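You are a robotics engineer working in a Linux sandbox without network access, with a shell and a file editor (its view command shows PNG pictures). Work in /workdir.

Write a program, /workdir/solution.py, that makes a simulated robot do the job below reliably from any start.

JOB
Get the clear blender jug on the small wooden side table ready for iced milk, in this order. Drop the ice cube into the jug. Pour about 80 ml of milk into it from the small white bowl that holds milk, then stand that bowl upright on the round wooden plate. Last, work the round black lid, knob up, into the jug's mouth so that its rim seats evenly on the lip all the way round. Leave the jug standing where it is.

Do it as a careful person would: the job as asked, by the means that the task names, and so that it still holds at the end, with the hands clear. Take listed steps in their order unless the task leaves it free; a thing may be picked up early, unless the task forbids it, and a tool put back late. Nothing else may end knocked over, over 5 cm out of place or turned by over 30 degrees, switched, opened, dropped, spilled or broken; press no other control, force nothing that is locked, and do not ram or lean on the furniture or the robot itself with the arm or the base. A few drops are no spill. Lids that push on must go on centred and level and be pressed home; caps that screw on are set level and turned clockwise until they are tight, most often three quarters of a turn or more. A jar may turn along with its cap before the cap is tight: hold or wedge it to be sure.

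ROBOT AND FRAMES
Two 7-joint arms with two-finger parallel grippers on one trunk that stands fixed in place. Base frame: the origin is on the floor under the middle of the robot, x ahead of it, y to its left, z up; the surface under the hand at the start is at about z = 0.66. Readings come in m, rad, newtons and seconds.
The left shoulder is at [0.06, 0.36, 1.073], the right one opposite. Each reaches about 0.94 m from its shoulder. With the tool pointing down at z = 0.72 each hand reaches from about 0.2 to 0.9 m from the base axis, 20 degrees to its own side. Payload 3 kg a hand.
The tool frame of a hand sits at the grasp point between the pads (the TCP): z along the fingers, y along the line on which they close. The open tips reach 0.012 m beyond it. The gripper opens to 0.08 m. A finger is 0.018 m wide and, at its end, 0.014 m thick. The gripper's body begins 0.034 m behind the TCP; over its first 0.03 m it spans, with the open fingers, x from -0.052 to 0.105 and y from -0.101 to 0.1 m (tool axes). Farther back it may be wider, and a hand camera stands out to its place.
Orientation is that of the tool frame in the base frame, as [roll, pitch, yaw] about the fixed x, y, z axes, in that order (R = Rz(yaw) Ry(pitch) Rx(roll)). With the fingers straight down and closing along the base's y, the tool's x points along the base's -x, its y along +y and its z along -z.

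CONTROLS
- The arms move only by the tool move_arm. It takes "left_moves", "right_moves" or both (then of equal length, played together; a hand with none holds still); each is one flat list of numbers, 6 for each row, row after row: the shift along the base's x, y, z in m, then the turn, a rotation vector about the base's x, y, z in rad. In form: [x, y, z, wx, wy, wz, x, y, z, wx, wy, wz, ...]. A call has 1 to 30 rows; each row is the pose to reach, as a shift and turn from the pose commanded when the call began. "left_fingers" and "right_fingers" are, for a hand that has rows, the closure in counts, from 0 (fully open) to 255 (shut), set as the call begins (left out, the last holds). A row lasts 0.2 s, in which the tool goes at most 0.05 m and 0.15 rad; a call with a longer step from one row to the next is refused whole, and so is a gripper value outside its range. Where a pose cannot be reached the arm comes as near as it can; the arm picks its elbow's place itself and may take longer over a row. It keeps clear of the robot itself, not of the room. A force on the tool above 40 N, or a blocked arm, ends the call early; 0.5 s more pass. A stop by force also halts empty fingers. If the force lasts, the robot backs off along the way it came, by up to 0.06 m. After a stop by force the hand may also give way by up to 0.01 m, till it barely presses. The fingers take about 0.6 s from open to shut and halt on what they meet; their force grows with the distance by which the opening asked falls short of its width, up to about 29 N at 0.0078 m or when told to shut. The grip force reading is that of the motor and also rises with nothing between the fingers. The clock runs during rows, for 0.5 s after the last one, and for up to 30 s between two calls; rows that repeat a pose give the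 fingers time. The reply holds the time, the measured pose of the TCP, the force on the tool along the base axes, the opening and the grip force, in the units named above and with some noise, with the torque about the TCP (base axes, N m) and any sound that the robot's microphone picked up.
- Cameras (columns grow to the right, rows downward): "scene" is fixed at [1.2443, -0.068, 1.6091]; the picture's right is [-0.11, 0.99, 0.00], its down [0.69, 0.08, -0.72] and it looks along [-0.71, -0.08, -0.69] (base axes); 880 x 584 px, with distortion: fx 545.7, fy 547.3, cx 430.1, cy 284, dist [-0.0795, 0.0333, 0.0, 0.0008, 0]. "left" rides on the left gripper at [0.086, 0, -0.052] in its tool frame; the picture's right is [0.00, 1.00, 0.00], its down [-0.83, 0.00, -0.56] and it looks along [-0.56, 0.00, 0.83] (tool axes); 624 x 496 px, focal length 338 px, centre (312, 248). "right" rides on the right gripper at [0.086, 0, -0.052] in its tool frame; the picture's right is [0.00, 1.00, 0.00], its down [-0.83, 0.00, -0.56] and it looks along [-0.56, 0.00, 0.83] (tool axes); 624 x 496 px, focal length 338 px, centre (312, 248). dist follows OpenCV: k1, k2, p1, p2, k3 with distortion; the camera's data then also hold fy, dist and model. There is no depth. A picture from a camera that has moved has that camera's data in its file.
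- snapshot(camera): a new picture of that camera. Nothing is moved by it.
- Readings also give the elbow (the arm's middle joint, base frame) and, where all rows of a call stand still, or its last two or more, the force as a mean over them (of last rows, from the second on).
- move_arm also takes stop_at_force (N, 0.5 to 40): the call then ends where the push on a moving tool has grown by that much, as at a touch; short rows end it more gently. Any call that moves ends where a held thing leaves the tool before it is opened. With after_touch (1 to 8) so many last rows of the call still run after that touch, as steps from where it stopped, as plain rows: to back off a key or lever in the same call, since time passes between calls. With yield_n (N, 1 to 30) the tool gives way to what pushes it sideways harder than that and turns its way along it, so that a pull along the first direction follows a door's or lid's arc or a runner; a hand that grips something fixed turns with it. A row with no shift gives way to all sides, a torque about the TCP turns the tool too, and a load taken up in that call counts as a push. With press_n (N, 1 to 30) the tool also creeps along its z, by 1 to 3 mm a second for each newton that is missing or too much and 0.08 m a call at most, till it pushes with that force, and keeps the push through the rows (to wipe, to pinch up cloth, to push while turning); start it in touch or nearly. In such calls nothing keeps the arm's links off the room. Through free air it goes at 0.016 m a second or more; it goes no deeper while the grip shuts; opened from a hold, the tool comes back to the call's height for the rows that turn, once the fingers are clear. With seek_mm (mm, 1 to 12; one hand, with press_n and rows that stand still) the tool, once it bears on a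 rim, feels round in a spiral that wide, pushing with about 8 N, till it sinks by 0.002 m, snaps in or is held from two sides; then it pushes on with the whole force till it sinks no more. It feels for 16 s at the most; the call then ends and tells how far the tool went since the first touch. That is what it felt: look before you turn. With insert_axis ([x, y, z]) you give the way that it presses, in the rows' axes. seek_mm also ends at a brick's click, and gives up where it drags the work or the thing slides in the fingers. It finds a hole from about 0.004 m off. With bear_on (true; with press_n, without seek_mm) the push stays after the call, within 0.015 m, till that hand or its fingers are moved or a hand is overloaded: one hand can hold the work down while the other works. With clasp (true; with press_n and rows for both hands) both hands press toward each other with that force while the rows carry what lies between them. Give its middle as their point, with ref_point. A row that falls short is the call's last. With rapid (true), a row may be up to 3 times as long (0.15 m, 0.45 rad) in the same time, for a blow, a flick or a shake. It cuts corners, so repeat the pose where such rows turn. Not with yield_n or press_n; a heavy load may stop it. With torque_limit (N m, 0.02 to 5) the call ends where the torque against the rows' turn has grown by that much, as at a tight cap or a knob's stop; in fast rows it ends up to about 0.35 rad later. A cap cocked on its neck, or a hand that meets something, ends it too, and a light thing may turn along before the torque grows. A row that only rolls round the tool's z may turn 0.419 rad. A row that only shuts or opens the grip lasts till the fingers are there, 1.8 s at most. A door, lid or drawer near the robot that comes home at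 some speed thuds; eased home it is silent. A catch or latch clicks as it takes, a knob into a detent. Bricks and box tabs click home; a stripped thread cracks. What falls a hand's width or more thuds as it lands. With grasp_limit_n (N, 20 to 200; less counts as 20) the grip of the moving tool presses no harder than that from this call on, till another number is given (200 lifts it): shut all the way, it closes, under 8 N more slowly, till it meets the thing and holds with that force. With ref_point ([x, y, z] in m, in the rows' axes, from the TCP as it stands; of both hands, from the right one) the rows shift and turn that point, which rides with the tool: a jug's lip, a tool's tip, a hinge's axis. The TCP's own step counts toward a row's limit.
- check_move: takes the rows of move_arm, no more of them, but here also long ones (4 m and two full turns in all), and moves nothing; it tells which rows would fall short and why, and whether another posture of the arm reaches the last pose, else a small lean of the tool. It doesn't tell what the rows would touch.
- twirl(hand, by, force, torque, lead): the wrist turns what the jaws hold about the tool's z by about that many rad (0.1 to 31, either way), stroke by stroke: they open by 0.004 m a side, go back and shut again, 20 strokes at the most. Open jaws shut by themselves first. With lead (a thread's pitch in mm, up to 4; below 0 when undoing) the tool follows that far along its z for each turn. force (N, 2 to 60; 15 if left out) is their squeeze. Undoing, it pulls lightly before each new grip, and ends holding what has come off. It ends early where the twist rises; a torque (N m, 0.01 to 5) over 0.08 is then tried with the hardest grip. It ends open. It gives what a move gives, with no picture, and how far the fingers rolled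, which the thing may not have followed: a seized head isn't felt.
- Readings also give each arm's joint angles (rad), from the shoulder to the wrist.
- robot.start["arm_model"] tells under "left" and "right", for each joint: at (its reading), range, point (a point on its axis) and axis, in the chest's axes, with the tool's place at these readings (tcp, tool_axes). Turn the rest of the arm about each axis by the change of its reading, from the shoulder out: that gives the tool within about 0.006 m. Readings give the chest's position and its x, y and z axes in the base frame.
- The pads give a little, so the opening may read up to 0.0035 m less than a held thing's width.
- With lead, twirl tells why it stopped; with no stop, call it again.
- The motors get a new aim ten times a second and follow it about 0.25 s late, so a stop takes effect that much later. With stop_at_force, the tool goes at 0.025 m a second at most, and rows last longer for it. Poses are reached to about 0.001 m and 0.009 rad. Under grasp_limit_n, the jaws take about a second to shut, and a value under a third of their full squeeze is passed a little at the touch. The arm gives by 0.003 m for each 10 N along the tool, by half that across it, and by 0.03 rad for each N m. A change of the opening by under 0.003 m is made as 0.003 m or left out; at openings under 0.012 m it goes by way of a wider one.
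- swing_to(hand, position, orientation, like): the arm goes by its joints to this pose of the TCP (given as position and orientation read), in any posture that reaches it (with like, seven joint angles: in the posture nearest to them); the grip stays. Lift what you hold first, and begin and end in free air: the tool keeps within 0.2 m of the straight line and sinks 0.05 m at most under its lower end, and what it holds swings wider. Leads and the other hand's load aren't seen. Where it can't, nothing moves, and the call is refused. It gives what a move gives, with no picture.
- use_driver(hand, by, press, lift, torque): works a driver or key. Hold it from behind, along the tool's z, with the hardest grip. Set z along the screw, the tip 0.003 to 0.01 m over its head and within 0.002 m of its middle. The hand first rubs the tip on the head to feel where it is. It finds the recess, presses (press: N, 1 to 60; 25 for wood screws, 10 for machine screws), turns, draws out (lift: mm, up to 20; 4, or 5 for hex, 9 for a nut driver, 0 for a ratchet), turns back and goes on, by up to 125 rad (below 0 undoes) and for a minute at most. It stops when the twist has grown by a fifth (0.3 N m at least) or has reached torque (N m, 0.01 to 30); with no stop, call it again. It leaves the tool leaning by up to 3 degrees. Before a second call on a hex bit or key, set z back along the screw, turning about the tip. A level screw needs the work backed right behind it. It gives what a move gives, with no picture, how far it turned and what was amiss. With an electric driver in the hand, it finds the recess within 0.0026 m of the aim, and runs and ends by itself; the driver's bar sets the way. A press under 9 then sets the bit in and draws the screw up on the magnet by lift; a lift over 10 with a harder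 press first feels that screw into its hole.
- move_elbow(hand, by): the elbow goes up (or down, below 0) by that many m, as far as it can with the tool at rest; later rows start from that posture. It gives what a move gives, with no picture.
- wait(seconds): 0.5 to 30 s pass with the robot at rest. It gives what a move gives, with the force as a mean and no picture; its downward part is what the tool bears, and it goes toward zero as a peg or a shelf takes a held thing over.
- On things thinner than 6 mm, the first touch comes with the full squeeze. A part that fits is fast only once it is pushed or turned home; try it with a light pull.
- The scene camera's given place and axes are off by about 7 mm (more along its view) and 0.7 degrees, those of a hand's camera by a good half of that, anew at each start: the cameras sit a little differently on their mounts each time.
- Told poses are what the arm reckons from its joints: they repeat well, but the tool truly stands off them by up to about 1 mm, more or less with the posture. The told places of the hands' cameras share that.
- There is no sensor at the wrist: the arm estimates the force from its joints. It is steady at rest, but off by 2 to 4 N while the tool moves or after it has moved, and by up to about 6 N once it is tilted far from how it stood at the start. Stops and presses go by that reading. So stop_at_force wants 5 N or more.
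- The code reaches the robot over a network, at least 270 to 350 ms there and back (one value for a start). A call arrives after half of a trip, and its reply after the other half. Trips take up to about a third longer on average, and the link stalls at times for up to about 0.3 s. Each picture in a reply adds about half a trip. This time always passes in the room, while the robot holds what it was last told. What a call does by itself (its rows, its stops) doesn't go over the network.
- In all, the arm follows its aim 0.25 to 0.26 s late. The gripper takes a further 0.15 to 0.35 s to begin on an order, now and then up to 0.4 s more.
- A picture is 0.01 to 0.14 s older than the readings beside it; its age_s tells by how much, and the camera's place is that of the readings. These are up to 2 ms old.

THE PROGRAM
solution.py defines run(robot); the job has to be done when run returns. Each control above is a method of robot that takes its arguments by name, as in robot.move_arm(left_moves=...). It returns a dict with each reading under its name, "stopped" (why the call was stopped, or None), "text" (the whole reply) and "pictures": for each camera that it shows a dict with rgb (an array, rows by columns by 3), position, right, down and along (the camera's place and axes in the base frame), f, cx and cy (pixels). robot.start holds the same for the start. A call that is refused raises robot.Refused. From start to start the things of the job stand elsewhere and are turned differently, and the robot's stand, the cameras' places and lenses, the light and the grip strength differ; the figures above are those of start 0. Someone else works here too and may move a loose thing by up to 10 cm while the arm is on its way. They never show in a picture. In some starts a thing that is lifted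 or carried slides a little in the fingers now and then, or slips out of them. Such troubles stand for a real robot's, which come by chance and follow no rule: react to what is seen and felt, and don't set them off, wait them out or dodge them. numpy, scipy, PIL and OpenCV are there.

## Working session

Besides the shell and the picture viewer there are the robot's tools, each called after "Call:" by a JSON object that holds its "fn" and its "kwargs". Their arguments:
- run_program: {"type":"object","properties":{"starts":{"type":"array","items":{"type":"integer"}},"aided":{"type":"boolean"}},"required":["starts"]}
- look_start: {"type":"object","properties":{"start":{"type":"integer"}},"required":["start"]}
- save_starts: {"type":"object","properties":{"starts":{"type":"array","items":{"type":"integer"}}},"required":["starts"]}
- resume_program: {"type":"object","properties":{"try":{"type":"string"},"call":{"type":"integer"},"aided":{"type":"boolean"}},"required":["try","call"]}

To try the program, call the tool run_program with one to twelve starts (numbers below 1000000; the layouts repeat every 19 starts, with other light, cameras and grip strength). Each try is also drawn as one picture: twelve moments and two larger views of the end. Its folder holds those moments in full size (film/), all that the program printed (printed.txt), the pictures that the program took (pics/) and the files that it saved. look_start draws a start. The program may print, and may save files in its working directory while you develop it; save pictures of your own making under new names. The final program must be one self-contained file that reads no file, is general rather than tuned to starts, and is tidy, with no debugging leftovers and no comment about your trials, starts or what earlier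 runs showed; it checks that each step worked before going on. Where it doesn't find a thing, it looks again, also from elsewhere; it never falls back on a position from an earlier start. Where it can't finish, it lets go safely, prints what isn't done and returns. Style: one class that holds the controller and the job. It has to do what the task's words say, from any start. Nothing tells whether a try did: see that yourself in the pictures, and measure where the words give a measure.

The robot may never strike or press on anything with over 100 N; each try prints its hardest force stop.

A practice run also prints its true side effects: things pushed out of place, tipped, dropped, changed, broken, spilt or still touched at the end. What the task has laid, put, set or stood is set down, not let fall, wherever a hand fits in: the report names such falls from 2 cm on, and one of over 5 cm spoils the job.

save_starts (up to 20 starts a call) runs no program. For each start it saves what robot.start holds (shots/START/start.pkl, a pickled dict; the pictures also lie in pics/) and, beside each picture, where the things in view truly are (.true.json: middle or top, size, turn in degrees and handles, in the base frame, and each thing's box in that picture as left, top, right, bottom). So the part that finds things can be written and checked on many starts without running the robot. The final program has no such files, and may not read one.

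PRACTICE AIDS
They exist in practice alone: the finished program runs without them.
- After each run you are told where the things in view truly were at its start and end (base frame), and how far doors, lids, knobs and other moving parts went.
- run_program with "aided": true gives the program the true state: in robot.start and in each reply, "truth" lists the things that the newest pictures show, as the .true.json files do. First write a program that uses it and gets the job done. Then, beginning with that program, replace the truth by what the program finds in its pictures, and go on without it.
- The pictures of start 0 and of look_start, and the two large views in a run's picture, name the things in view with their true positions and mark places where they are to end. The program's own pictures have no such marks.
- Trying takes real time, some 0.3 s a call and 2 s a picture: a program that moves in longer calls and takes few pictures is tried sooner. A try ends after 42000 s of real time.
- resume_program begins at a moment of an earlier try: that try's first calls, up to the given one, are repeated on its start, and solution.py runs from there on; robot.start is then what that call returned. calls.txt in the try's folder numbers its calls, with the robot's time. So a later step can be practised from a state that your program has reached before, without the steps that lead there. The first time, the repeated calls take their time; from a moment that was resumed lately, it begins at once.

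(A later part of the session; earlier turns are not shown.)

View /workdir/v/m0.png

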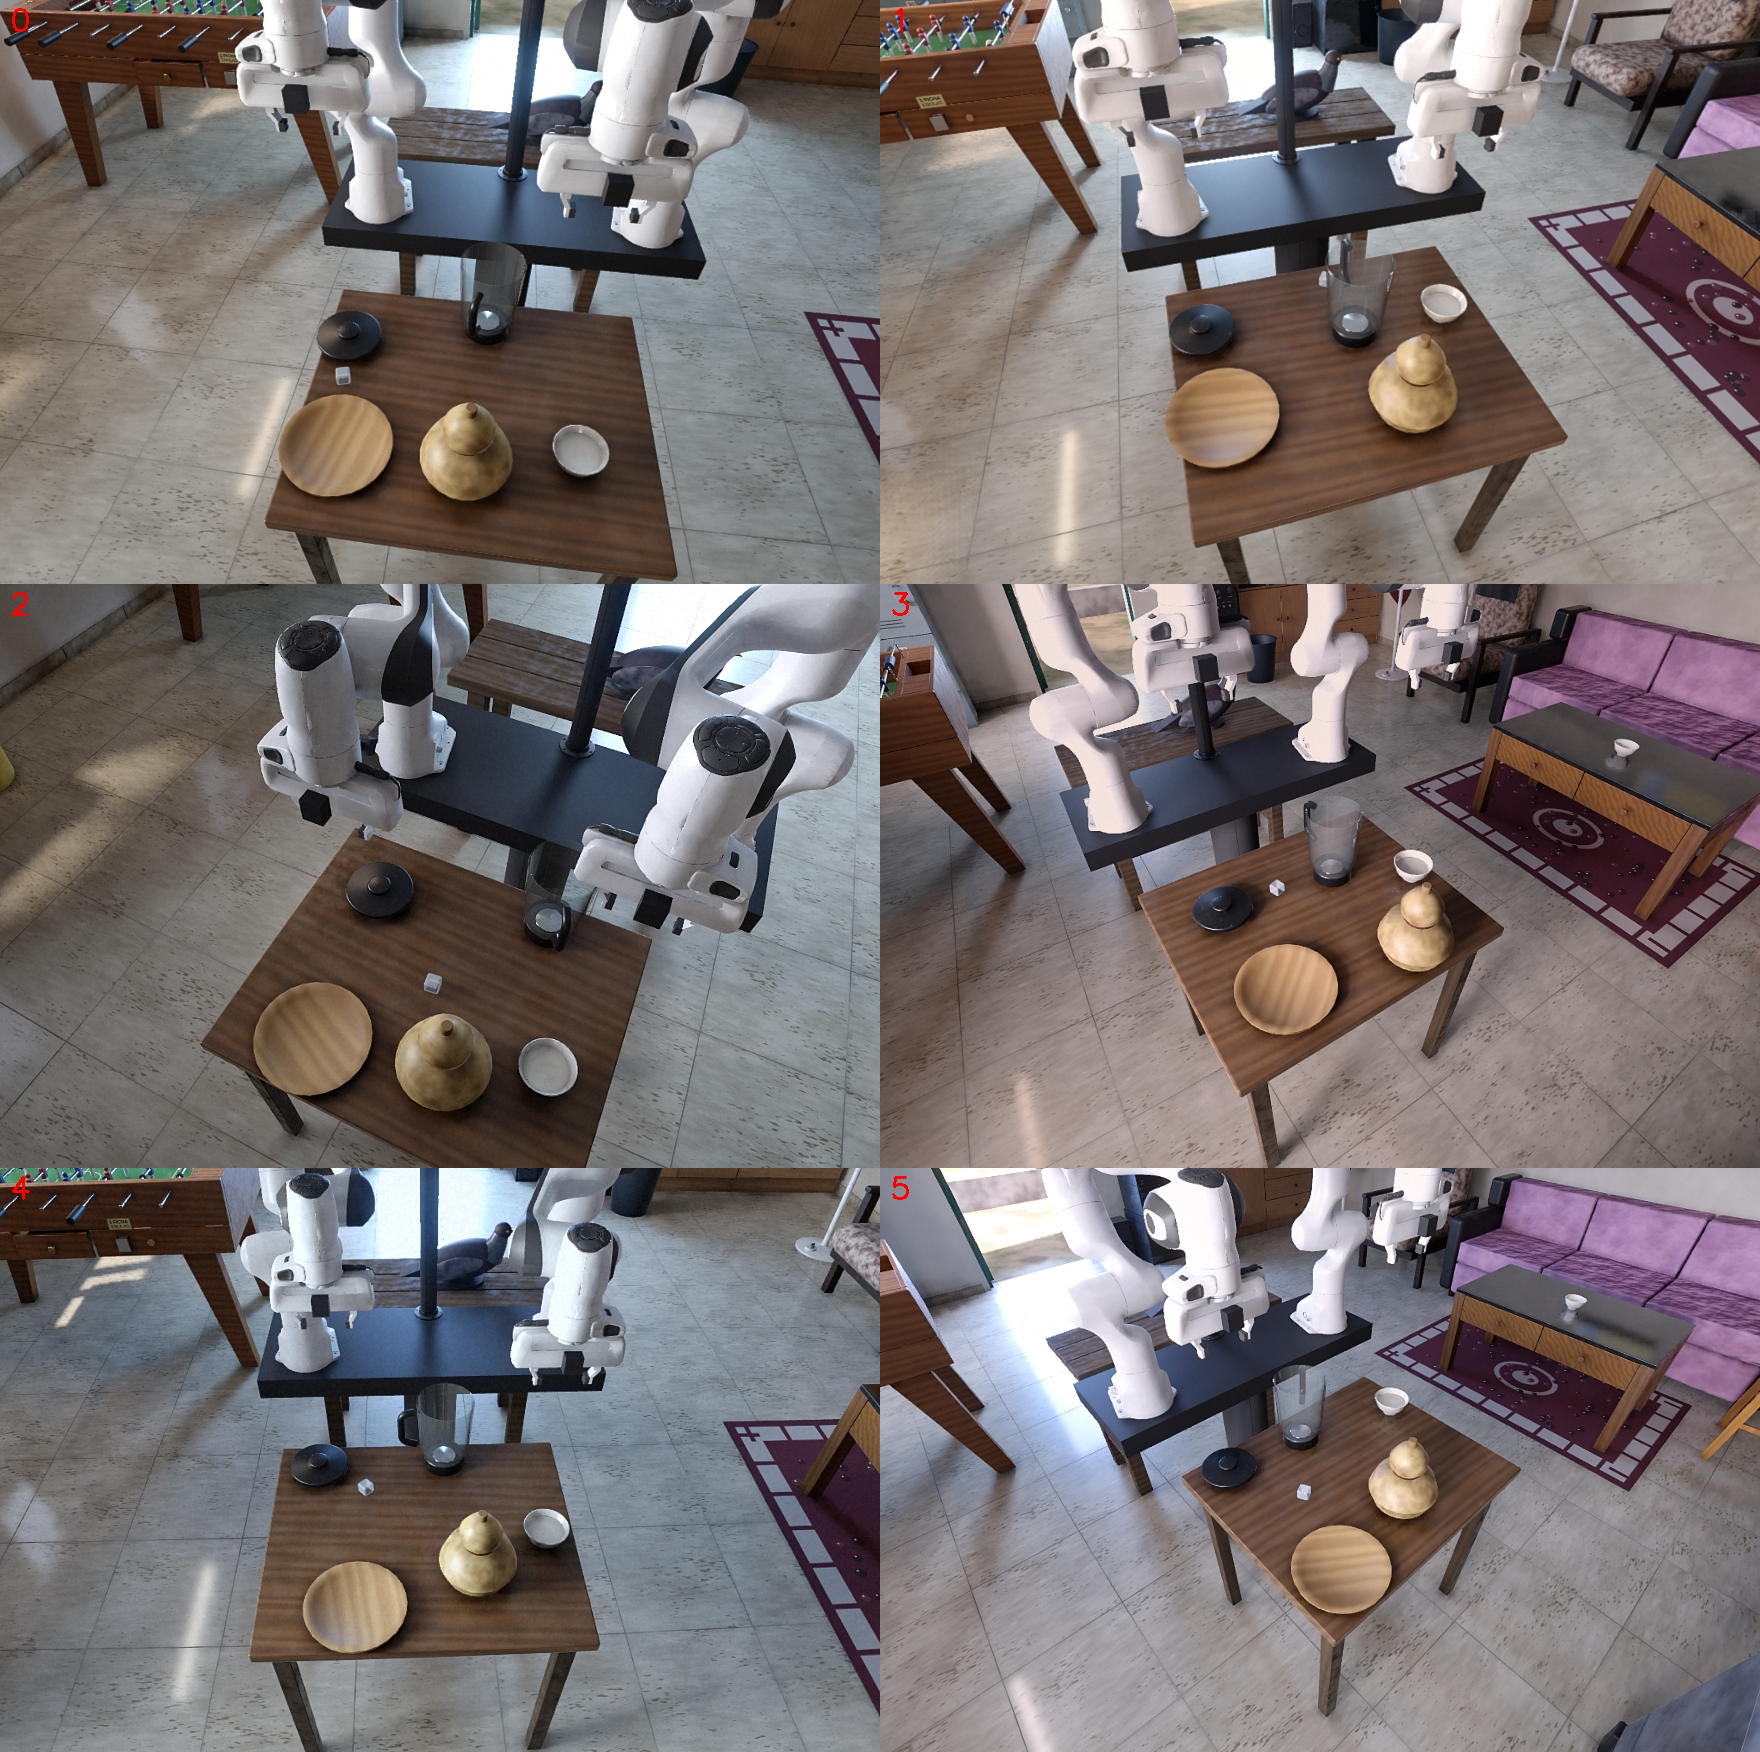

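View /workdir/v/m1.png

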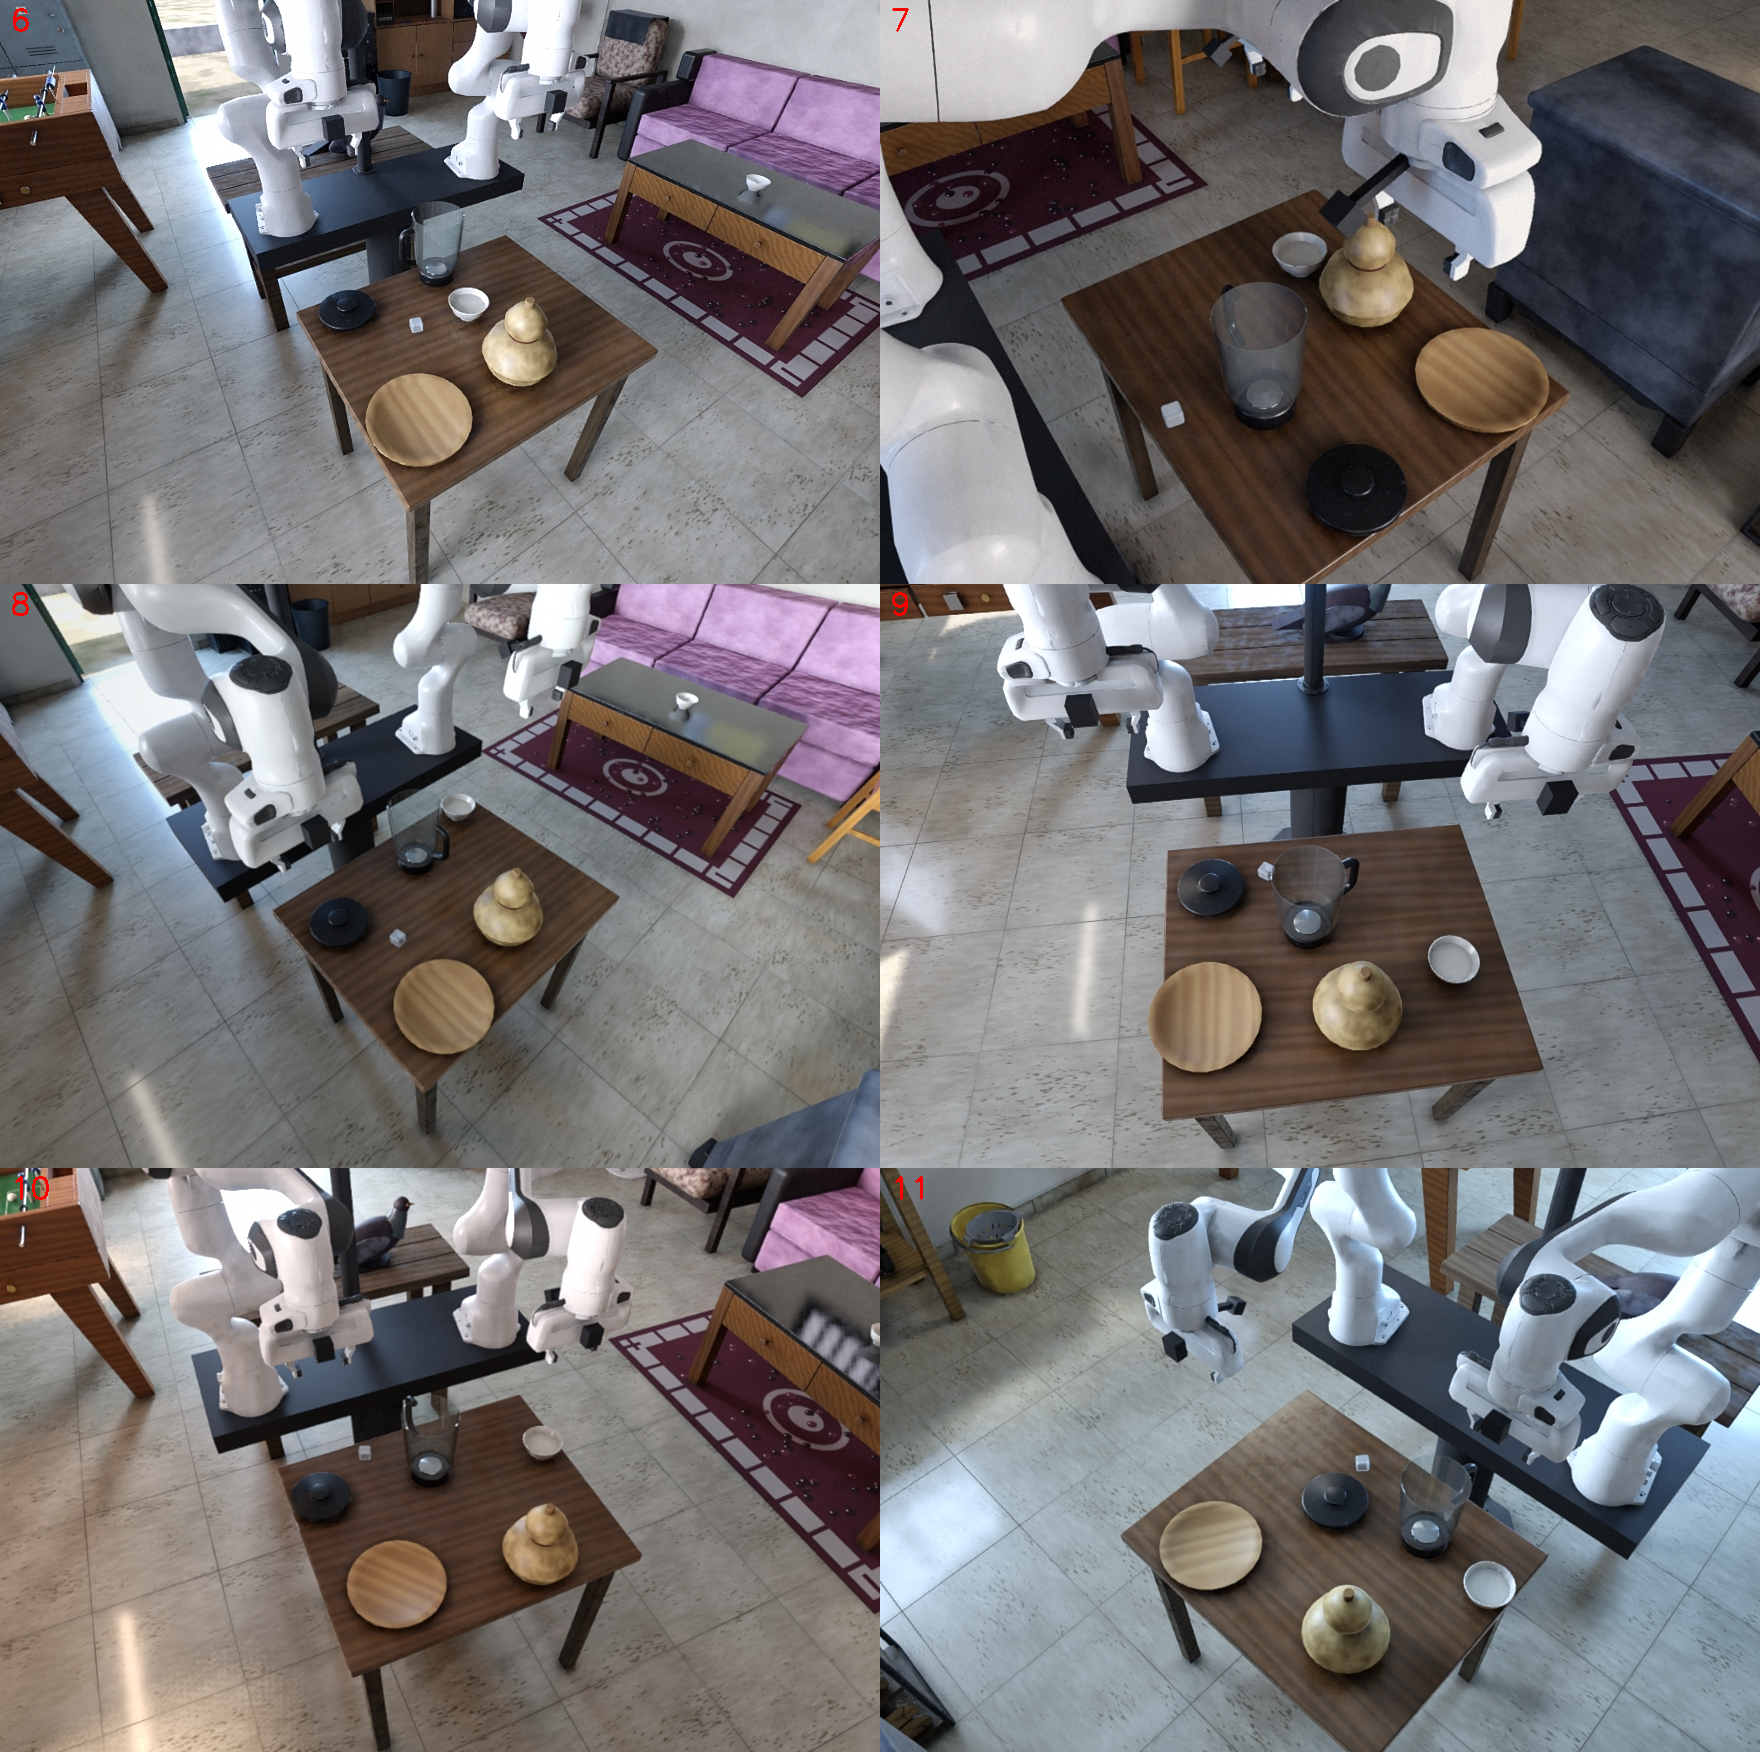

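View /workdir/v/m2.png

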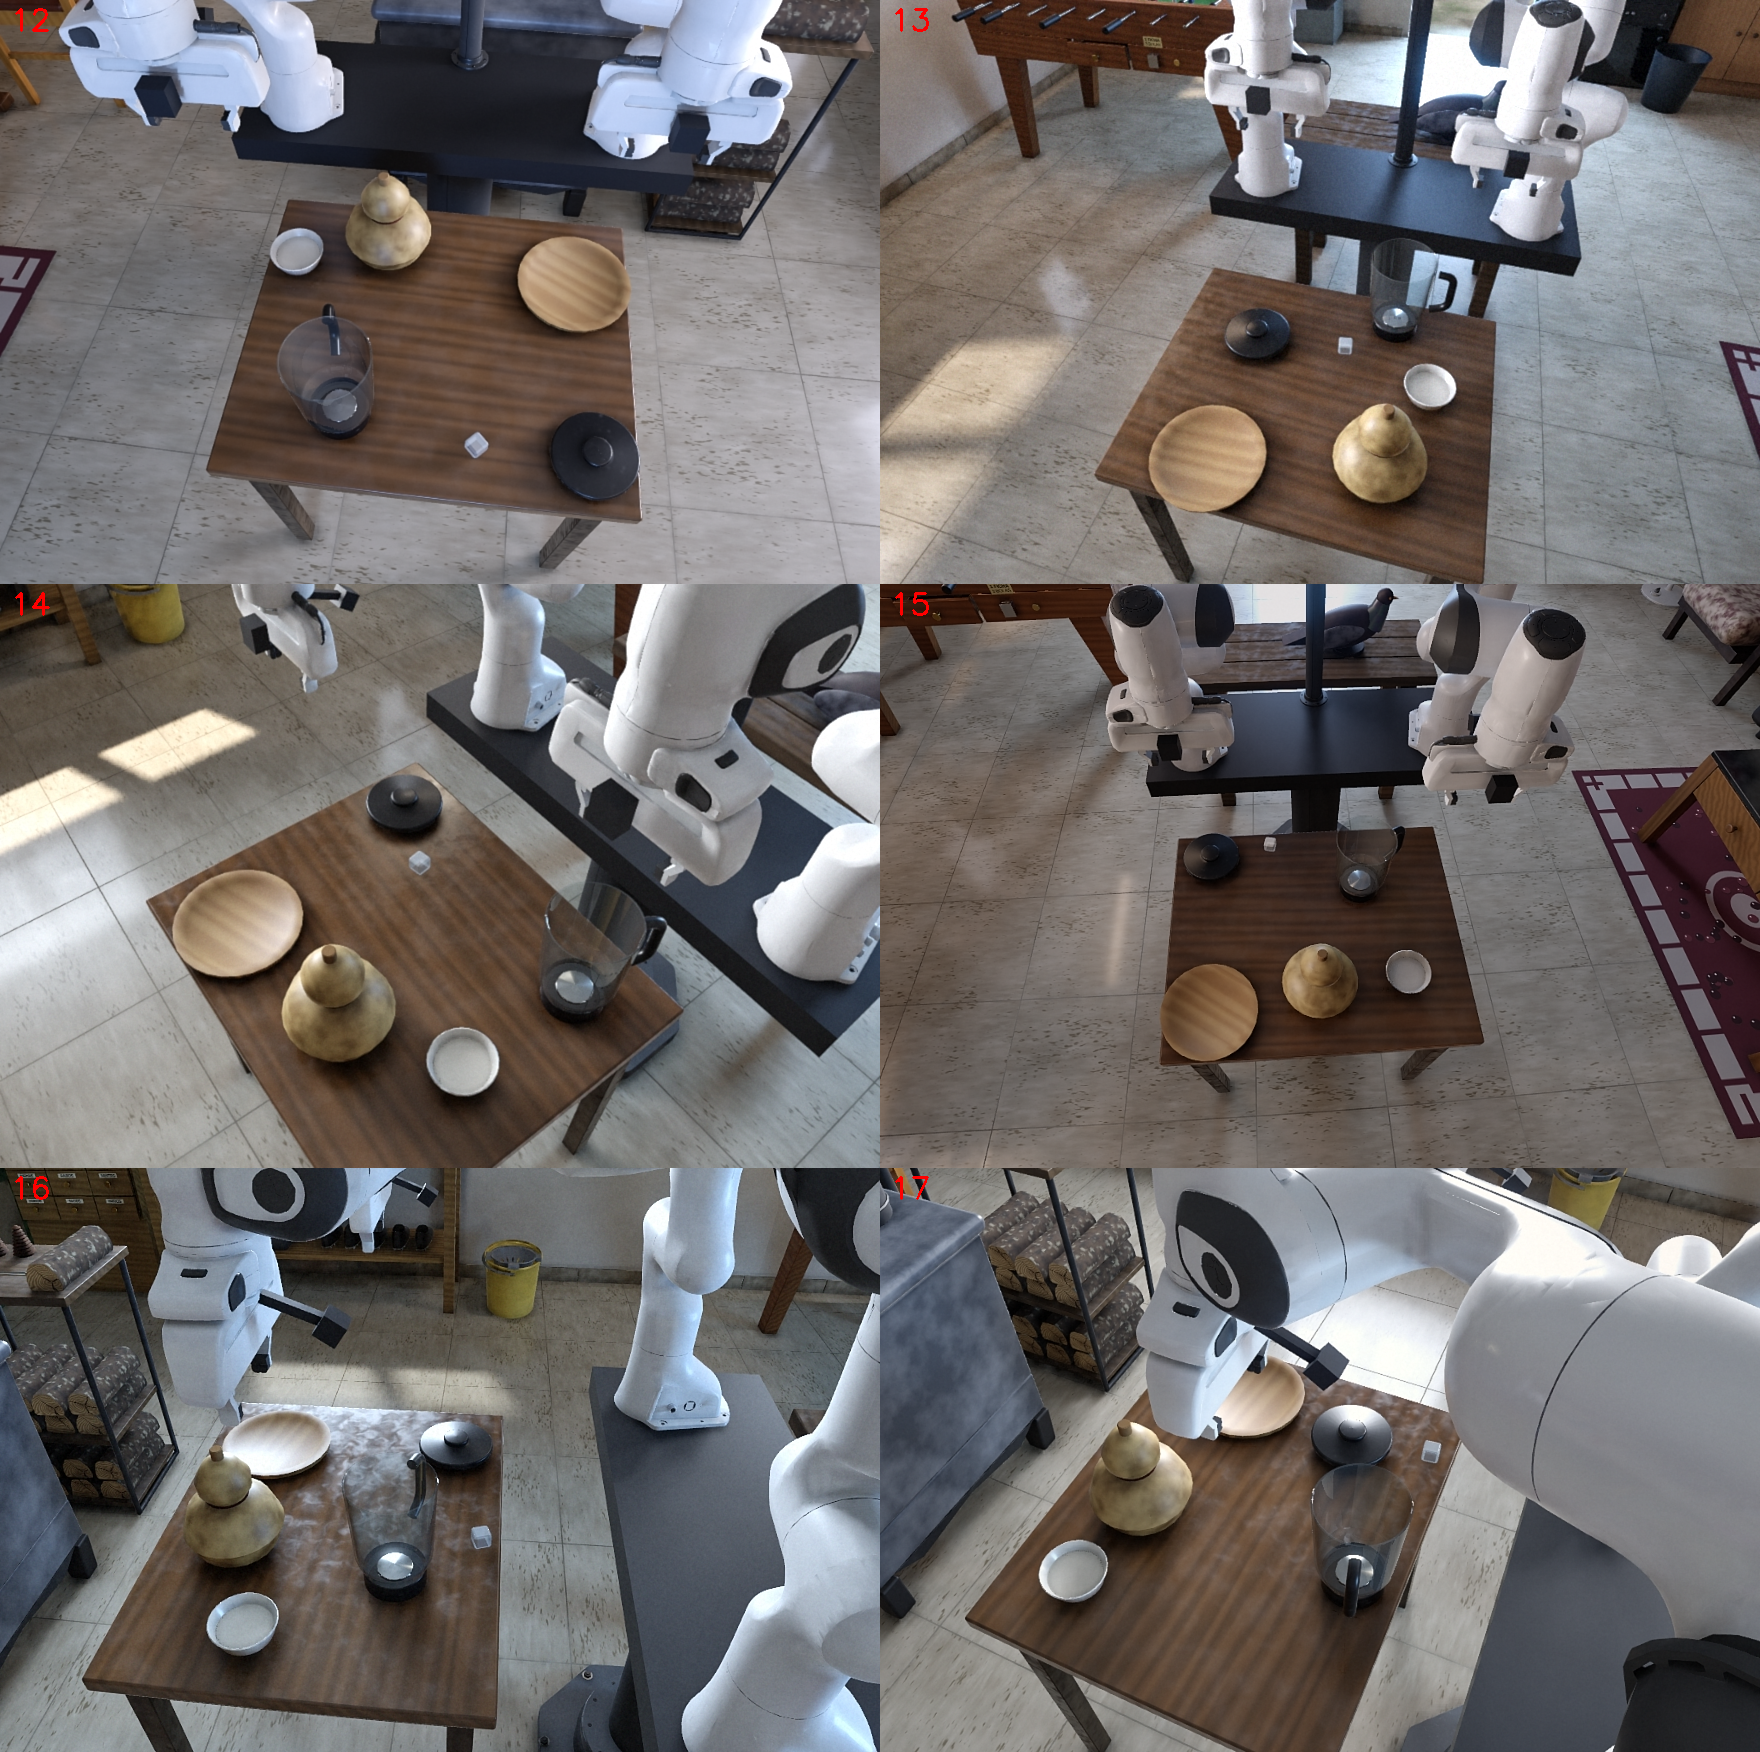

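```bash
cd /workdir; python3 -c "
import json,pickle
for s in range(19):
    d=pickle.load(open(f'shots/{s}/start.pkl','rb'))
    print(s,'L',d['left_position'],d['left_orientation'],'R',d['right_position'],d['chest position'],d['pictures']['scene']['position'],d['pictures']['scene']['f'])
    for t in json.load(open(f'shots/{s}/pics/000_scene.true.json'))['things']:
        print('   ',t['name'],t['centre'],t['size'],t['yaw'],t['foot_top_z'],t.get('handles'))
"
```

```text
0 L [0.5978, 0.0955, 1.1646] [-3.142, -0.002, -3.142] R [0.4843, -0.3629, 1.2054] [0.0, -0.0001, 1.073] [ 1.2443 -0.068   1.6091] 545.7
    ice cube [0.576, -0.34, 0.674] [0.03, 0.03, 0.028] 16.0 [0.66, 0.688] None
    blender jug [0.41, -0.051, 0.763] [0.19, 0.136, 0.205] -17.0 [0.66, 0.865] [[0.489, -0.076, 0.787]]
    wine bowl [0.709, 0.147, 0.687] [0.104, 0.104, 0.053] -43.0 [0.66, 0.713] None
    wooden plate [0.735, -0.315, 0.669] [0.22, 0.22, 0.018] -10.0 [0.66, 0.678] None
    blender lid [0.465, -0.352, 0.679] [0.148, 0.144, 0.039] 86.0 [0.66, 0.699] [[0.465, -0.352, 0.693]]
1 L [0.557, 0.128, 1.1413] [3.141, 0.0, -3.142] R [0.49, -0.3283, 1.1939] [-0.0001, -0.0, 1.0729] [ 1.1794 -0.3023  1.5272] 515.8
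    ice cube [0.316, -0.019, 0.674] [0.03, 0.03, 0.028] -35.0 [0.66, 0.688] None
    blender jug [0.456, -0.001, 0.763] [0.19, 0.136, 0.205] 178.0 [0.66, 0.865] [[0.373, 0.002, 0.787]]
    wine bowl [0.492, 0.206, 0.687] [0.104, 0.104, 0.053] -79.0 [0.66, 0.713] None
    wooden plate [0.629, -0.323, 0.669] [0.22, 0.22, 0.018] 86.0 [0.66, 0.678] None
    blender lid [0.402, -0.334, 0.679] [0.148, 0.144, 0.039] -97.0 [0.66, 0.699] [[0.402, -0.334, 0.693]]
    bottle gourd [0.7, 0.038, 0.765] [0.17, 0.17, 0.21] 90.0 [0.66, 0.87] None
2 L [0.552, 0.2274, 1.1113] [-3.142, 0.0, -3.141] R [0.5842, -0.2077, 1.1103] [0.0, 0.0001, 1.0731] [1.0646 0.1509 1.7553] 610.6
    ice cube [0.552, -0.064, 0.674] [0.03, 0.03, 0.028] 96.0 [0.66, 0.688] None
    blender jug [0.344, 0.106, 0.763] [0.19, 0.136, 0.205] 22.0 [0.66, 0.865] [[0.421, 0.137, 0.787]]
    wine bowl [0.629, 0.193, 0.687] [0.104, 0.104, 0.053] 113.0 [0.66, 0.713] None
    wooden plate [0.747, -0.218, 0.669] [0.22, 0.22, 0.018] -112.0 [0.66, 0.678] None
    blender lid [0.399, -0.263, 0.679] [0.148, 0.144, 0.039] 23.0 [0.66, 0.699] [[0.399, -0.263, 0.693]]
3 L [0.5599, 0.2787, 1.1615] [3.14, 0.002, 3.142] R [0.4975, -0.2181, 1.2006] [-0.0, 0.0001, 1.073] [ 1.2648 -0.4776  1.5058] 459.7
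    ice cube [0.489, -0.093, 0.674] [0.03, 0.03, 0.028] -72.0 [0.66, 0.688] None
    blender jug [0.486, 0.063, 0.763] [0.19, 0.136, 0.205] -174.0 [0.66, 0.865] [[0.404, 0.054, 0.787]]
    wine bowl [0.636, 0.238, 0.687] [0.104, 0.104, 0.053] -35.0 [0.66, 0.713] None
    wooden plate [0.759, -0.226, 0.669] [0.22, 0.22, 0.018] -45.0 [0.66, 0.678] None
    blender lid [0.483, -0.244, 0.679] [0.148, 0.144, 0.039] -163.0 [0.66, 0.699] [[0.483, -0.244, 0.693]]
4 L [0.6481, 0.2154, 1.1137] [-3.141, 0.002, -3.142] R [0.4748, -0.2353, 1.1297] [-0.0, -0.0001, 1.073] [ 1.5726 -0.0827  1.8513] 635.5
    ice cube [0.511, -0.182, 0.674] [0.03, 0.03, 0.028] -137.0 [0.66, 0.688] None
    blender jug [0.42, -0.008, 0.763] [0.19, 0.136, 0.205] -84.0 [0.66, 0.865] [[0.429, -0.09, 0.787]]
    wine bowl [0.68, 0.235, 0.687] [0.104, 0.104, 0.053] -75.0 [0.66, 0.713] None
    wooden plate [0.846, -0.195, 0.669] [0.22, 0.22, 0.018] 13.0 [0.66, 0.678] None
    blender lid [0.434, -0.303, 0.679] [0.148, 0.144, 0.039] 101.0 [0.66, 0.699] [[0.434, -0.303, 0.693]]
    bottle gourd [0.767, 0.07, 0.765] [0.17, 0.17, 0.21] 90.0 [0.66, 0.87] None
5 L [0.5519, 0.1143, 1.1893] [-3.142, 0.0, -3.141] R [0.4741, -0.3145, 1.0982] [-0.0, -0.0001, 1.073] [ 1.1435 -0.6967  1.5241] 444.1
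    ice cube [0.574, -0.205, 0.674] [0.03, 0.03, 0.028] 29.0 [0.66, 0.688] None
    blender jug [0.384, -0.049, 0.763] [0.19, 0.136, 0.205] 136.0 [0.66, 0.865] [[0.324, 0.008, 0.787]]
    wine bowl [0.49, 0.226, 0.687] [0.104, 0.104, 0.053] -127.0 [0.66, 0.713] None
    wooden plate [0.791, -0.287, 0.669] [0.22, 0.22, 0.018] 59.0 [0.66, 0.678] None
    blender lid [0.377, -0.3, 0.679] [0.148, 0.144, 0.039] 0.0 [0.66, 0.699] [[0.377, -0.3, 0.693]]
6 L [0.6301, 0.027, 1.1502] [3.141, 0.0, 3.142] R [0.4919, -0.3579, 1.1263] [0.0, -0.0, 1.073] [ 1.247  -0.6124  1.4681] 447.6
    ice cube [0.572, -0.217, 0.674] [0.03, 0.03, 0.028] 165.0 [0.66, 0.688] None
    blender jug [0.416, -0.082, 0.763] [0.19, 0.136, 0.205] -92.0 [0.66, 0.865] [[0.414, -0.165, 0.787]]
    wine bowl [0.599, -0.077, 0.687] [0.104, 0.104, 0.053] -121.0 [0.66, 0.713] None
    wooden plate [0.804, -0.349, 0.669] [0.22, 0.22, 0.018] -177.0 [0.66, 0.678] None
    blender lid [0.434, -0.344, 0.679] [0.148, 0.144, 0.039] -65.0 [0.66, 0.699] [[0.434, -0.344, 0.693]]
7 L [0.6346, -0.0011, 1.1106] [3.141, 0.0, 3.141] R [0.4905, -0.4554, 1.182] [-0.0001, -0.0001, 1.0731] [ 0.103  -0.8187  1.6106] 731.5
    ice cube [0.341, -0.119, 0.674] [0.03, 0.03, 0.028] 169.0 [0.66, 0.688] None
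    blender jug [0.478, -0.154, 0.763] [0.19, 0.136, 0.205] 86.0 [0.66, 0.865] [[0.484, -0.071, 0.787]]
    wine bowl [0.713, 0.055, 0.687] [0.104, 0.104, 0.053] -1.0 [0.66, 0.713] None
    wooden plate [0.791, -0.353, 0.669] [0.22, 0.22, 0.018] -82.0 [0.66, 0.678] None
    blender lid [0.492, -0.394, 0.679] [0.148, 0.144, 0.039] 171.0 [0.66, 0.699] [[0.492, -0.394, 0.693]]
    bottle gourd [0.75, -0.098, 0.765] [0.17, 0.17, 0.21] 90.0 [0.66, 0.87] None
8 L [0.6283, 0.0896, 1.2067] [3.141, 0.001, -3.141] R [0.5566, -0.3796, 1.0975] [-0.0001, 0.0001, 1.073] [ 1.047  -0.5754  1.5927] 444.7
    ice cube [0.55, -0.223, 0.674] [0.03, 0.03, 0.028] -78.0 [0.66, 0.688] None
    blender jug [0.406, -0.011, 0.763] [0.19, 0.136, 0.205] 5.0 [0.66, 0.865] [[0.489, -0.003, 0.787]]
    wine bowl [0.324, 0.211, 0.687] [0.104, 0.104, 0.053] 48.0 [0.66, 0.713] None
    wooden plate [0.749, -0.259, 0.669] [0.22, 0.22, 0.018] -176.0 [0.66, 0.678] None
    blender lid [0.415, -0.301, 0.679] [0.148, 0.144, 0.039] 15.0 [0.66, 0.699] [[0.415, -0.301, 0.693]]
9 L [0.6696, 0.1723, 1.1673] [-3.141, 0.0, -3.14] R [0.4674, -0.4005, 1.1804] [-0.0001, -0.0001, 1.073] [ 1.1103 -0.1701  1.7135] 551.9
    ice cube [0.398, -0.178, 0.674] [0.03, 0.03, 0.028] 142.0 [0.66, 0.688] None
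    blender jug [0.536, -0.079, 0.763] [0.19, 0.136, 0.205] 114.0 [0.66, 0.865] [[0.502, -0.003, 0.787]]
    wine bowl [0.677, 0.177, 0.687] [0.104, 0.104, 0.053] 137.0 [0.66, 0.713] None
    wooden plate [0.72, -0.323, 0.669] [0.22, 0.22, 0.018] 1.0 [0.66, 0.678] None
    blender lid [0.43, -0.304, 0.679] [0.148, 0.144, 0.039] -87.0 [0.66, 0.699] [[0.43, -0.304, 0.693]]
10 L [0.6302, 0.2058, 1.1476] [3.141, 0.0, -3.14] R [0.4835, -0.2465, 1.1495] [0.0001, 0.0, 1.0731] [ 1.3738 -0.4163  1.891 ] 627.8
    ice cube [0.305, -0.135, 0.674] [0.03, 0.03, 0.028] 155.0 [0.66, 0.688] None
    blender jug [0.398, -0.002, 0.763] [0.19, 0.136, 0.205] -173.0 [0.66, 0.865] [[0.316, -0.013, 0.787]]
    wine bowl [0.479, 0.296, 0.687] [0.104, 0.104, 0.053] -156.0 [0.66, 0.713] None
    wooden plate [0.699, -0.199, 0.669] [0.22, 0.22, 0.018] 44.0 [0.66, 0.678] None
    blender lid [0.401, -0.284, 0.679] [0.148, 0.144, 0.039] -139.0 [0.66, 0.699] [[0.401, -0.284, 0.693]]
    bottle gourd [0.768, 0.12, 0.765] [0.17, 0.17, 0.21] 90.0 [0.66, 0.87] None
11 L [0.4636, 0.2655, 1.158] [-3.141, 0.0, -3.14] R [0.6615, -0.215, 1.1433] [0.0, 0.0, 1.0729] [1.1802 0.5487 2.0198] 731.6
    ice cube [0.345, -0.09, 0.674] [0.03, 0.03, 0.028] 48.0 [0.66, 0.688] None
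    blender jug [0.377, 0.141, 0.763] [0.19, 0.136, 0.205] 169.0 [0.66, 0.865] [[0.296, 0.157, 0.787]]
    wine bowl [0.427, 0.315, 0.687] [0.104, 0.104, 0.053] -103.0 [0.66, 0.713] None
    wooden plate [0.733, -0.184, 0.669] [0.22, 0.22, 0.018] 152.0 [0.66, 0.678] None
    blender lid [0.468, -0.065, 0.679] [0.148, 0.144, 0.039] -93.0 [0.66, 0.699] [[0.468, -0.065, 0.693]]
12 L [0.546, 0.2685, 1.1586] [3.141, 0.0, 3.141] R [0.5999, -0.2865, 1.2033] [-0.0, -0.0002, 1.073] [1.1166 0.0469 1.6803] 628.4
    ice cube [0.758, 0.085, 0.674] [0.03, 0.03, 0.028] -45.0 [0.66, 0.688] None
    blender jug [0.694, -0.157, 0.763] [0.19, 0.136, 0.205] -169.0 [0.66, 0.865] [[0.613, -0.173, 0.787]]
    wine bowl [0.421, -0.291, 0.687] [0.104, 0.104, 0.053] 83.0 [0.66, 0.713] None
    wooden plate [0.413, 0.251, 0.669] [0.22, 0.22, 0.018] -118.0 [0.66, 0.678] None
    blender lid [0.755, 0.281, 0.679] [0.148, 0.144, 0.039] 15.0 [0.66, 0.699] [[0.755, 0.281, 0.693]]
13 L [0.4662, 0.2285, 1.0987] [3.14, 0.0, -3.14] R [0.5134, -0.1766, 1.1739] [-0.0002, -0.0, 1.0728] [1.3004 0.1156 1.6119] 546.8
    ice cube [0.531, -0.019, 0.674] [0.03, 0.03, 0.028] -171.0 [0.66, 0.688] None
    blender jug [0.43, 0.101, 0.763] [0.19, 0.136, 0.205] 92.0 [0.66, 0.865] [[0.428, 0.184, 0.787]]
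    wine bowl [0.616, 0.173, 0.687] [0.104, 0.104, 0.053] 94.0 [0.66, 0.713] None
    wooden plate [0.861, -0.209, 0.669] [0.22, 0.22, 0.018] -84.0 [0.66, 0.678] None
    blender lid [0.551, -0.218, 0.679] [0.148, 0.144, 0.039] 44.0 [0.66, 0.699] [[0.551, -0.218, 0.693]]
14 L [0.4987, 0.2594, 1.1886] [3.141, 0.0, -3.14] R [0.5648, -0.2653, 1.1087] [-0.0, -0.0, 1.073] [0.9156 0.5007 1.6926] 731.6
    ice cube [0.416, -0.176, 0.674] [0.03, 0.03, 0.028] -170.0 [0.66, 0.688] None
    blender jug [0.356, 0.192, 0.763] [0.19, 0.136, 0.205] 154.0 [0.66, 0.865] [[0.281, 0.229, 0.787]]
    wine bowl [0.604, 0.18, 0.687] [0.104, 0.104, 0.053] 80.0 [0.66, 0.713] None
    wooden plate [0.74, -0.256, 0.669] [0.22, 0.22, 0.018] -67.0 [0.66, 0.678] None
    blender lid [0.352, -0.312, 0.679] [0.148, 0.144, 0.039] 73.0 [0.66, 0.699] [[0.352, -0.312, 0.693]]
15 L [0.6374, 0.1993, 1.1936] [-3.141, -0.002, -3.14] R [0.4859, -0.2887, 1.1514] [-0.0, 0.0001, 1.0729] [ 1.1305 -0.1061  1.7856] 499.5
    ice cube [0.347, -0.153, 0.674] [0.03, 0.03, 0.028] 166.0 [0.66, 0.688] None
    blender jug [0.47, 0.096, 0.763] [0.19, 0.136, 0.205] 117.0 [0.66, 0.865] [[0.432, 0.17, 0.787]]
    wine bowl [0.741, 0.153, 0.687] [0.104, 0.104, 0.053] -95.0 [0.66, 0.713] None
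    wooden plate [0.792, -0.301, 0.669] [0.22, 0.22, 0.018] 59.0 [0.66, 0.678] None
    blender lid [0.38, -0.31, 0.679] [0.148, 0.144, 0.039] -69.0 [0.66, 0.699] [[0.38, -0.31, 0.693]]
16 L [0.6235, 0.2631, 1.1475] [-3.141, 0.0, -3.14] R [0.5923, -0.2908, 1.0966] [0.0001, 0.0, 1.0731] [0.3833 0.8013 1.5022] 674.2
    ice cube [0.385, -0.02, 0.674] [0.03, 0.03, 0.028] 109.0 [0.66, 0.688] None
    blender jug [0.514, 0.047, 0.763] [0.19, 0.136, 0.205] -107.0 [0.66, 0.865] [[0.489, -0.032, 0.787]]
    wine bowl [0.723, 0.219, 0.687] [0.104, 0.104, 0.053] 155.0 [0.66, 0.713] None
    wooden plate [0.808, -0.251, 0.669] [0.22, 0.22, 0.018] 79.0 [0.66, 0.678] None
    blender lid [0.445, -0.271, 0.679] [0.148, 0.144, 0.039] -84.0 [0.66, 0.699] [[0.445, -0.271, 0.693]]
17 L [0.4748, 0.1013, 1.1768] [-3.14, 0.0, 3.142] R [0.4026, -0.3586, 1.1275] [0.0, -0.0001, 1.073] [0.2196 0.5234 1.6571] 731.6
    ice cube [0.342, -0.336, 0.674] [0.03, 0.03, 0.028] -83.0 [0.66, 0.688] None
    blender jug [0.371, -0.021, 0.763] [0.19, 0.136, 0.205] 105.0 [0.66, 0.865] [[0.349, 0.059, 0.787]]
    wine bowl [0.764, 0.138, 0.687] [0.104, 0.104, 0.053] 48.0 [0.66, 0.713] None
    wooden plate [0.706, -0.332, 0.669] [0.22, 0.22, 0.018] 86.0 [0.66, 0.678] None
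    blender lid [0.484, -0.31, 0.679] [0.148, 0.144, 0.039] 166.0 [0.66, 0.699] [[0.484, -0.31, 0.693]]
18 L [0.5527, 0.0882, 1.1398] [3.141, 0.0, 3.142] R [0.544, -0.3201, 1.1412] [0.0001, 0.0001, 1.0729] [ 0.1177 -0.7343  1.6415] 731.6
    ice cube [0.34, -0.077, 0.674] [0.03, 0.03, 0.028] -62.0 [0.66, 0.688] None
    blender jug [0.53, -0.107, 0.763] [0.19, 0.136, 0.205] -167.0 [0.66, 0.865] [[0.449, -0.126, 0.787]]
    wine bowl [0.483, 0.136, 0.687] [0.104, 0.104, 0.053] 173.0 [0.66, 0.713] None
    wooden plate [0.776, -0.295, 0.669] [0.22, 0.22, 0.018] -6.0 [0.66, 0.678] None
    blender lid [0.43, -0.33, 0.679] [0.148, 0.144, 0.039] 103.0 [0.66, 0.699] [[0.43, -0.33, 0.693]]
```

```bash
mkdir -p /workdir/dev; cd /workdir/dev; cat > base.py <<'EOF'
import numpy as np, pickle, time
from scipy.spatial.transform import Rotation as Rot
CAM_P=np.array([0.086,0,-0.052])
CAM_R=np.array([[0,1,0],[-0.8268,0,-0.5625],[-0.5625,0,0.8268]]).T
DOWN=np.diag([-1.,1,-1])
def rz(a): return Rot.from_rotvec([0,0,a]).as_matrix()
def rv(v): return Rot.from_rotvec(v).as_matrix()
class X:
    def __init__(s,robot):
        s.r=robot; s.last=robot.start; s.log=[]; s.truth={}
        s.note(robot.start)
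    def note(s,rep):
        if 'left_position' in rep: s.last=rep
        t=rep.get('truth')
        if t:
            for th in (t['things'] if isinstance(t,dict) else t): s.truth[th['name']]=th
        return rep
    def pose(s,h):
        return np.array(s.last[h+'_position']),Rot.from_euler('xyz',s.last[h+'_orientation']).as_matrix()
    def rows(s,h,poses,fingers=None,**kw):
        p0,R0=s.pose(h); fl=[]
        for p,R in poses: fl+=list(map(float,p-p0))+list(map(float,Rot.from_matrix(R@R0.T).as_rotvec()))
        a={h+'_moves':fl}
        if fingers is not None: a[h+'_fingers']=fingers
        rep=s.note(s.r.move_arm(**a,**kw))
        if rep['stopped']: print('STOP',rep['stopped'])
        return rep
    def go(s,h,p,R=None,v=0.04,w=0.13,fingers=None,**kw):
        p=np.array(p,float)
        while True:
            p0,R0=s.pose(h)
            if R is None: R=R0
            d=Rot.from_matrix(R@R0.T).as_rotvec()
            n=max(1,int(np.ceil(max(np.linalg.norm(p-p0)/v,np.linalg.norm(d)/w))))
            ps=[(p0+(p-p0)*k/n,rv(d*k/n)@R0) for k in range(1,n+1)]
            rep=s.rows(h,ps[:30],fingers,**kw)
            if n<=30 or rep['stopped']: break
        p1,R1=s.pose(h)
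        print('go',h,p.round(3),'err',(p1-p).round(4),Rot.from_matrix(R1@R.T).as_rotvec().round(3),'F',rep[h+'_contact_force'],'q',rep[h+'_joint angles'],'t',rep['clock'])
        return rep
    def snap(s,c,tag=''):
        rep=s.note(s.r.snapshot(camera=c))
        pic=dict(rep['pictures'][c]); pic['cam']=c; pic['tag']=tag; pic['truth']=dict(s.truth)
        pic['read']={k:v for k,v in s.last.items() if k not in('pictures','truth')}
        s.log.append(pic); return rep
    def save(s): pickle.dump(s.log,open('log.pkl','wb'))
    def view(s,h,target,dist,az,el):
        a=np.array([np.cos(az)*np.cos(el),np.sin(az)*np.cos(el),-np.sin(el)])
        r=np.array([-np.sin(az),np.cos(az),0]); d=np.cross(a,r)
        R=np.array([r,d,a]).T@CAM_R.T
        R=Rot.from_matrix(R).as_matrix()
        return np.array(target)-dist*a-R@CAM_P,R
EOF
cat > e1.py <<'EOF'
def run(robot):
    x=X(robot); print(robot.start['truth'])
    d=np.radians
    b=np.array(x.truth['wine bowl']['centre']); l=np.array(x.truth['blender lid']['centre'])
    j=x.truth['blender jug']; jc=np.array(j['centre'])-0.025*np.array([np.cos(d(j['yaw'])),np.sin(d(j['yaw'])),0])
    t=time.time()
    rep=x.go('left',*x.view('left',b,0.25,0,d(80))); print(rep['text'],rep.keys(),list(rep['pictures']),time.time()-t); t=time.time()
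    rep=x.snap('left'); print(rep['text'],rep.keys(),time.time()-t)
    x.go('left',*x.view('left',b,0.15,0,d(70))); x.snap('left')
    x.go('left',*x.view('left',b,0.17,0,d(50))); x.snap('left')
    x.go('right',*x.view('right',l,0.2,0,d(90))); x.snap('right')
    x.go('right',*x.view('right',l,0.2,0,d(45))); x.snap('right')
    x.go('right',[0.5,-0.35,1.0],DOWN)
    x.go('right',*x.view('right',jc+[0,0,0.1],0.2,d(45),d(90))); x.snap('right')
    x.go('right',*x.view('right',jc,0.33,d(80),d(45))); x.snap('right')
    x.snap('scene')
    print(robot.check_move(right_moves=[0.6,0.3,0,0,0,0])['text'])
    x.save()
EOF
cat base.py e1.py > ../solution.py
```

```text
(no output)
```

Call:
{"fn": "run_program", "kwargs": {"starts": [0], "aided": true}}

```text
start 0: the program ran to its end; ended at 23 s after 17 calls; force stops 0; side effects: none; picture: runs/002_start0/film.png
truly, at the start (base frame, m): ice cube middle [0.576, -0.34, 0.674], turned 16.0 degrees; blender jug middle [0.41, -0.051, 0.763], turned -17.0 degrees; wine bowl middle [0.709, 0.147, 0.687], turned -43.0 degrees; wooden plate middle [0.735, -0.315, 0.669], turned -10.0 degrees; blender lid middle [0.465, -0.352, 0.679], turned 86.0 degrees
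truly, at the end (base frame, m): ice cube middle [0.576, -0.34, 0.674], turned 16.0 degrees; blender jug middle [0.41, -0.051, 0.763], turned -17.0 degrees; wine bowl middle [0.709, 0.147, 0.687], turned -43.0 degrees; wooden plate middle [0.735, -0.315, 0.669], turned -10.0 degrees; blender lid middle [0.465, -0.352, 0.679], turned 86.0 degrees; bottle gourd middle [0.75, -0.064, 0.765], turned 90.0 degrees
t_torque: [0.23, 0.08, 0.11]
left_width: 0.08
left_grasp_force: 0.0
left_joint angles: [0.243, 1.037, 0.061, 0.974, 0.068, 1.539, 0.265]
left_elbow: [0.3628, 0.2801, 1.1628]
right_position: [0.4838, -0.3632, 1.2056]
right_orientation: [3.141, 0.002, -3.141]
right_contact_force: [-2.6, 1.7, -0.5]
right_ft_torque: [-0.21, -0.31, 0.03]
right_width: 0.08
right_grasp_force: 0.1
right_joint angles: [0.024, -0.428, -0.026, 2.164, -0.01, 1.403, 0.002]
right_elbow: [0.0039, -0.363, 1.3951]
left joints allow a turn about the tool's z of: [4.189, -1.92]
chest position: [-0.0004, -0.0003, 1.073]
chest axes: [[1.0, 0.0, 0.0003], [0.0, 1.0, 0.0002], [-0.0003, -0.0002, 1.0]] dict_keys(['stopped', 'text', 'clock', 'left_position', 'left_orientation', 'left_contact_force', 'left_ft_torque', 'left_width', 'left_grasp_force', 'left_joint angles', 'left_elbow', 'right_position', 'right_orientation', 'right_contact_force', 'right_ft_torque', 'right_width', 'right_grasp_force', 'right_joint angles', 'right_elbow', "left joints allow a turn about the tool's z of", 'chest position', 'chest axes', 'truth', 'pictures']) [] 2.594717264175415
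taken dict_keys(['stopped', 'text', 'taken', 'truth', 'pictures']) 0.8988990783691406
go left [0.728 0.147 0.756] err [ 0.0003  0.0002 -0.0006] [ 0.005 -0.002  0.004] F [1.8, -1.2, 0.9] q [0.269, 1.054, 0.037, 1.204, 0.038, 1.121, 0.274] t 4.7
go left [0.691 0.147 0.774] err [-0.0004 -0.0001  0.0003] [ 0.002 -0.004  0.002] F [2.0, 0.4, -0.3] q [0.361, 0.756, -0.033, 1.801, -0.031, 0.487, 0.368] t 6.7
go right [ 0.507 -0.352  0.788] err [0.0004 0.0001 0.0002] [ 0.005 -0.002 -0.002] F [-0.4, 0.3, 1.7] q [0.026, 0.534, -0.012, 2.098, 0.019, 1.107, -0.002] t 10.2
go right [ 0.418 -0.352  0.785] err [ 0.     -0.0001  0.0001] [-0.004  0.005 -0.006] F [-2.4, -0.3, 0.0] q [0.08, 0.251, -0.054, 2.909, -0.012, -0.202, 0.047] t 13.0
go right [ 0.5  -0.35  1.  ] err [-0.0006  0.0001  0.0005] [-0.001 -0.     0.002] F [-2.2, 0.7, 0.4] q [0.145, -0.23, -0.12, 2.52, -0.037, 0.848, 0.049] t 15.7
go right [ 0.416 -0.014  0.972] err [-0.0005 -0.0001 -0.0001] [ 0.004 -0.002  0.   ] F [-1.3, -0.5, -0.7] q [0.524, 0.33, 0.274, 1.868, -0.073, 1.55, 0.049] t 18.6
go right [ 0.362 -0.181  0.961] err [ 0.0008 -0.0001 -0.0002] [ 0.002 -0.001  0.   ] F [-0.8, 0.5, 0.1] q [0.501, -0.483, -0.002, 2.906, 0.257, 0.616, -1.098] t 21.6
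right hand would fall short: row 1 (row 1: the arm is stretched; short by 0.197 m and 0.0 rad; no clear posture reaches the last pose from here)
```

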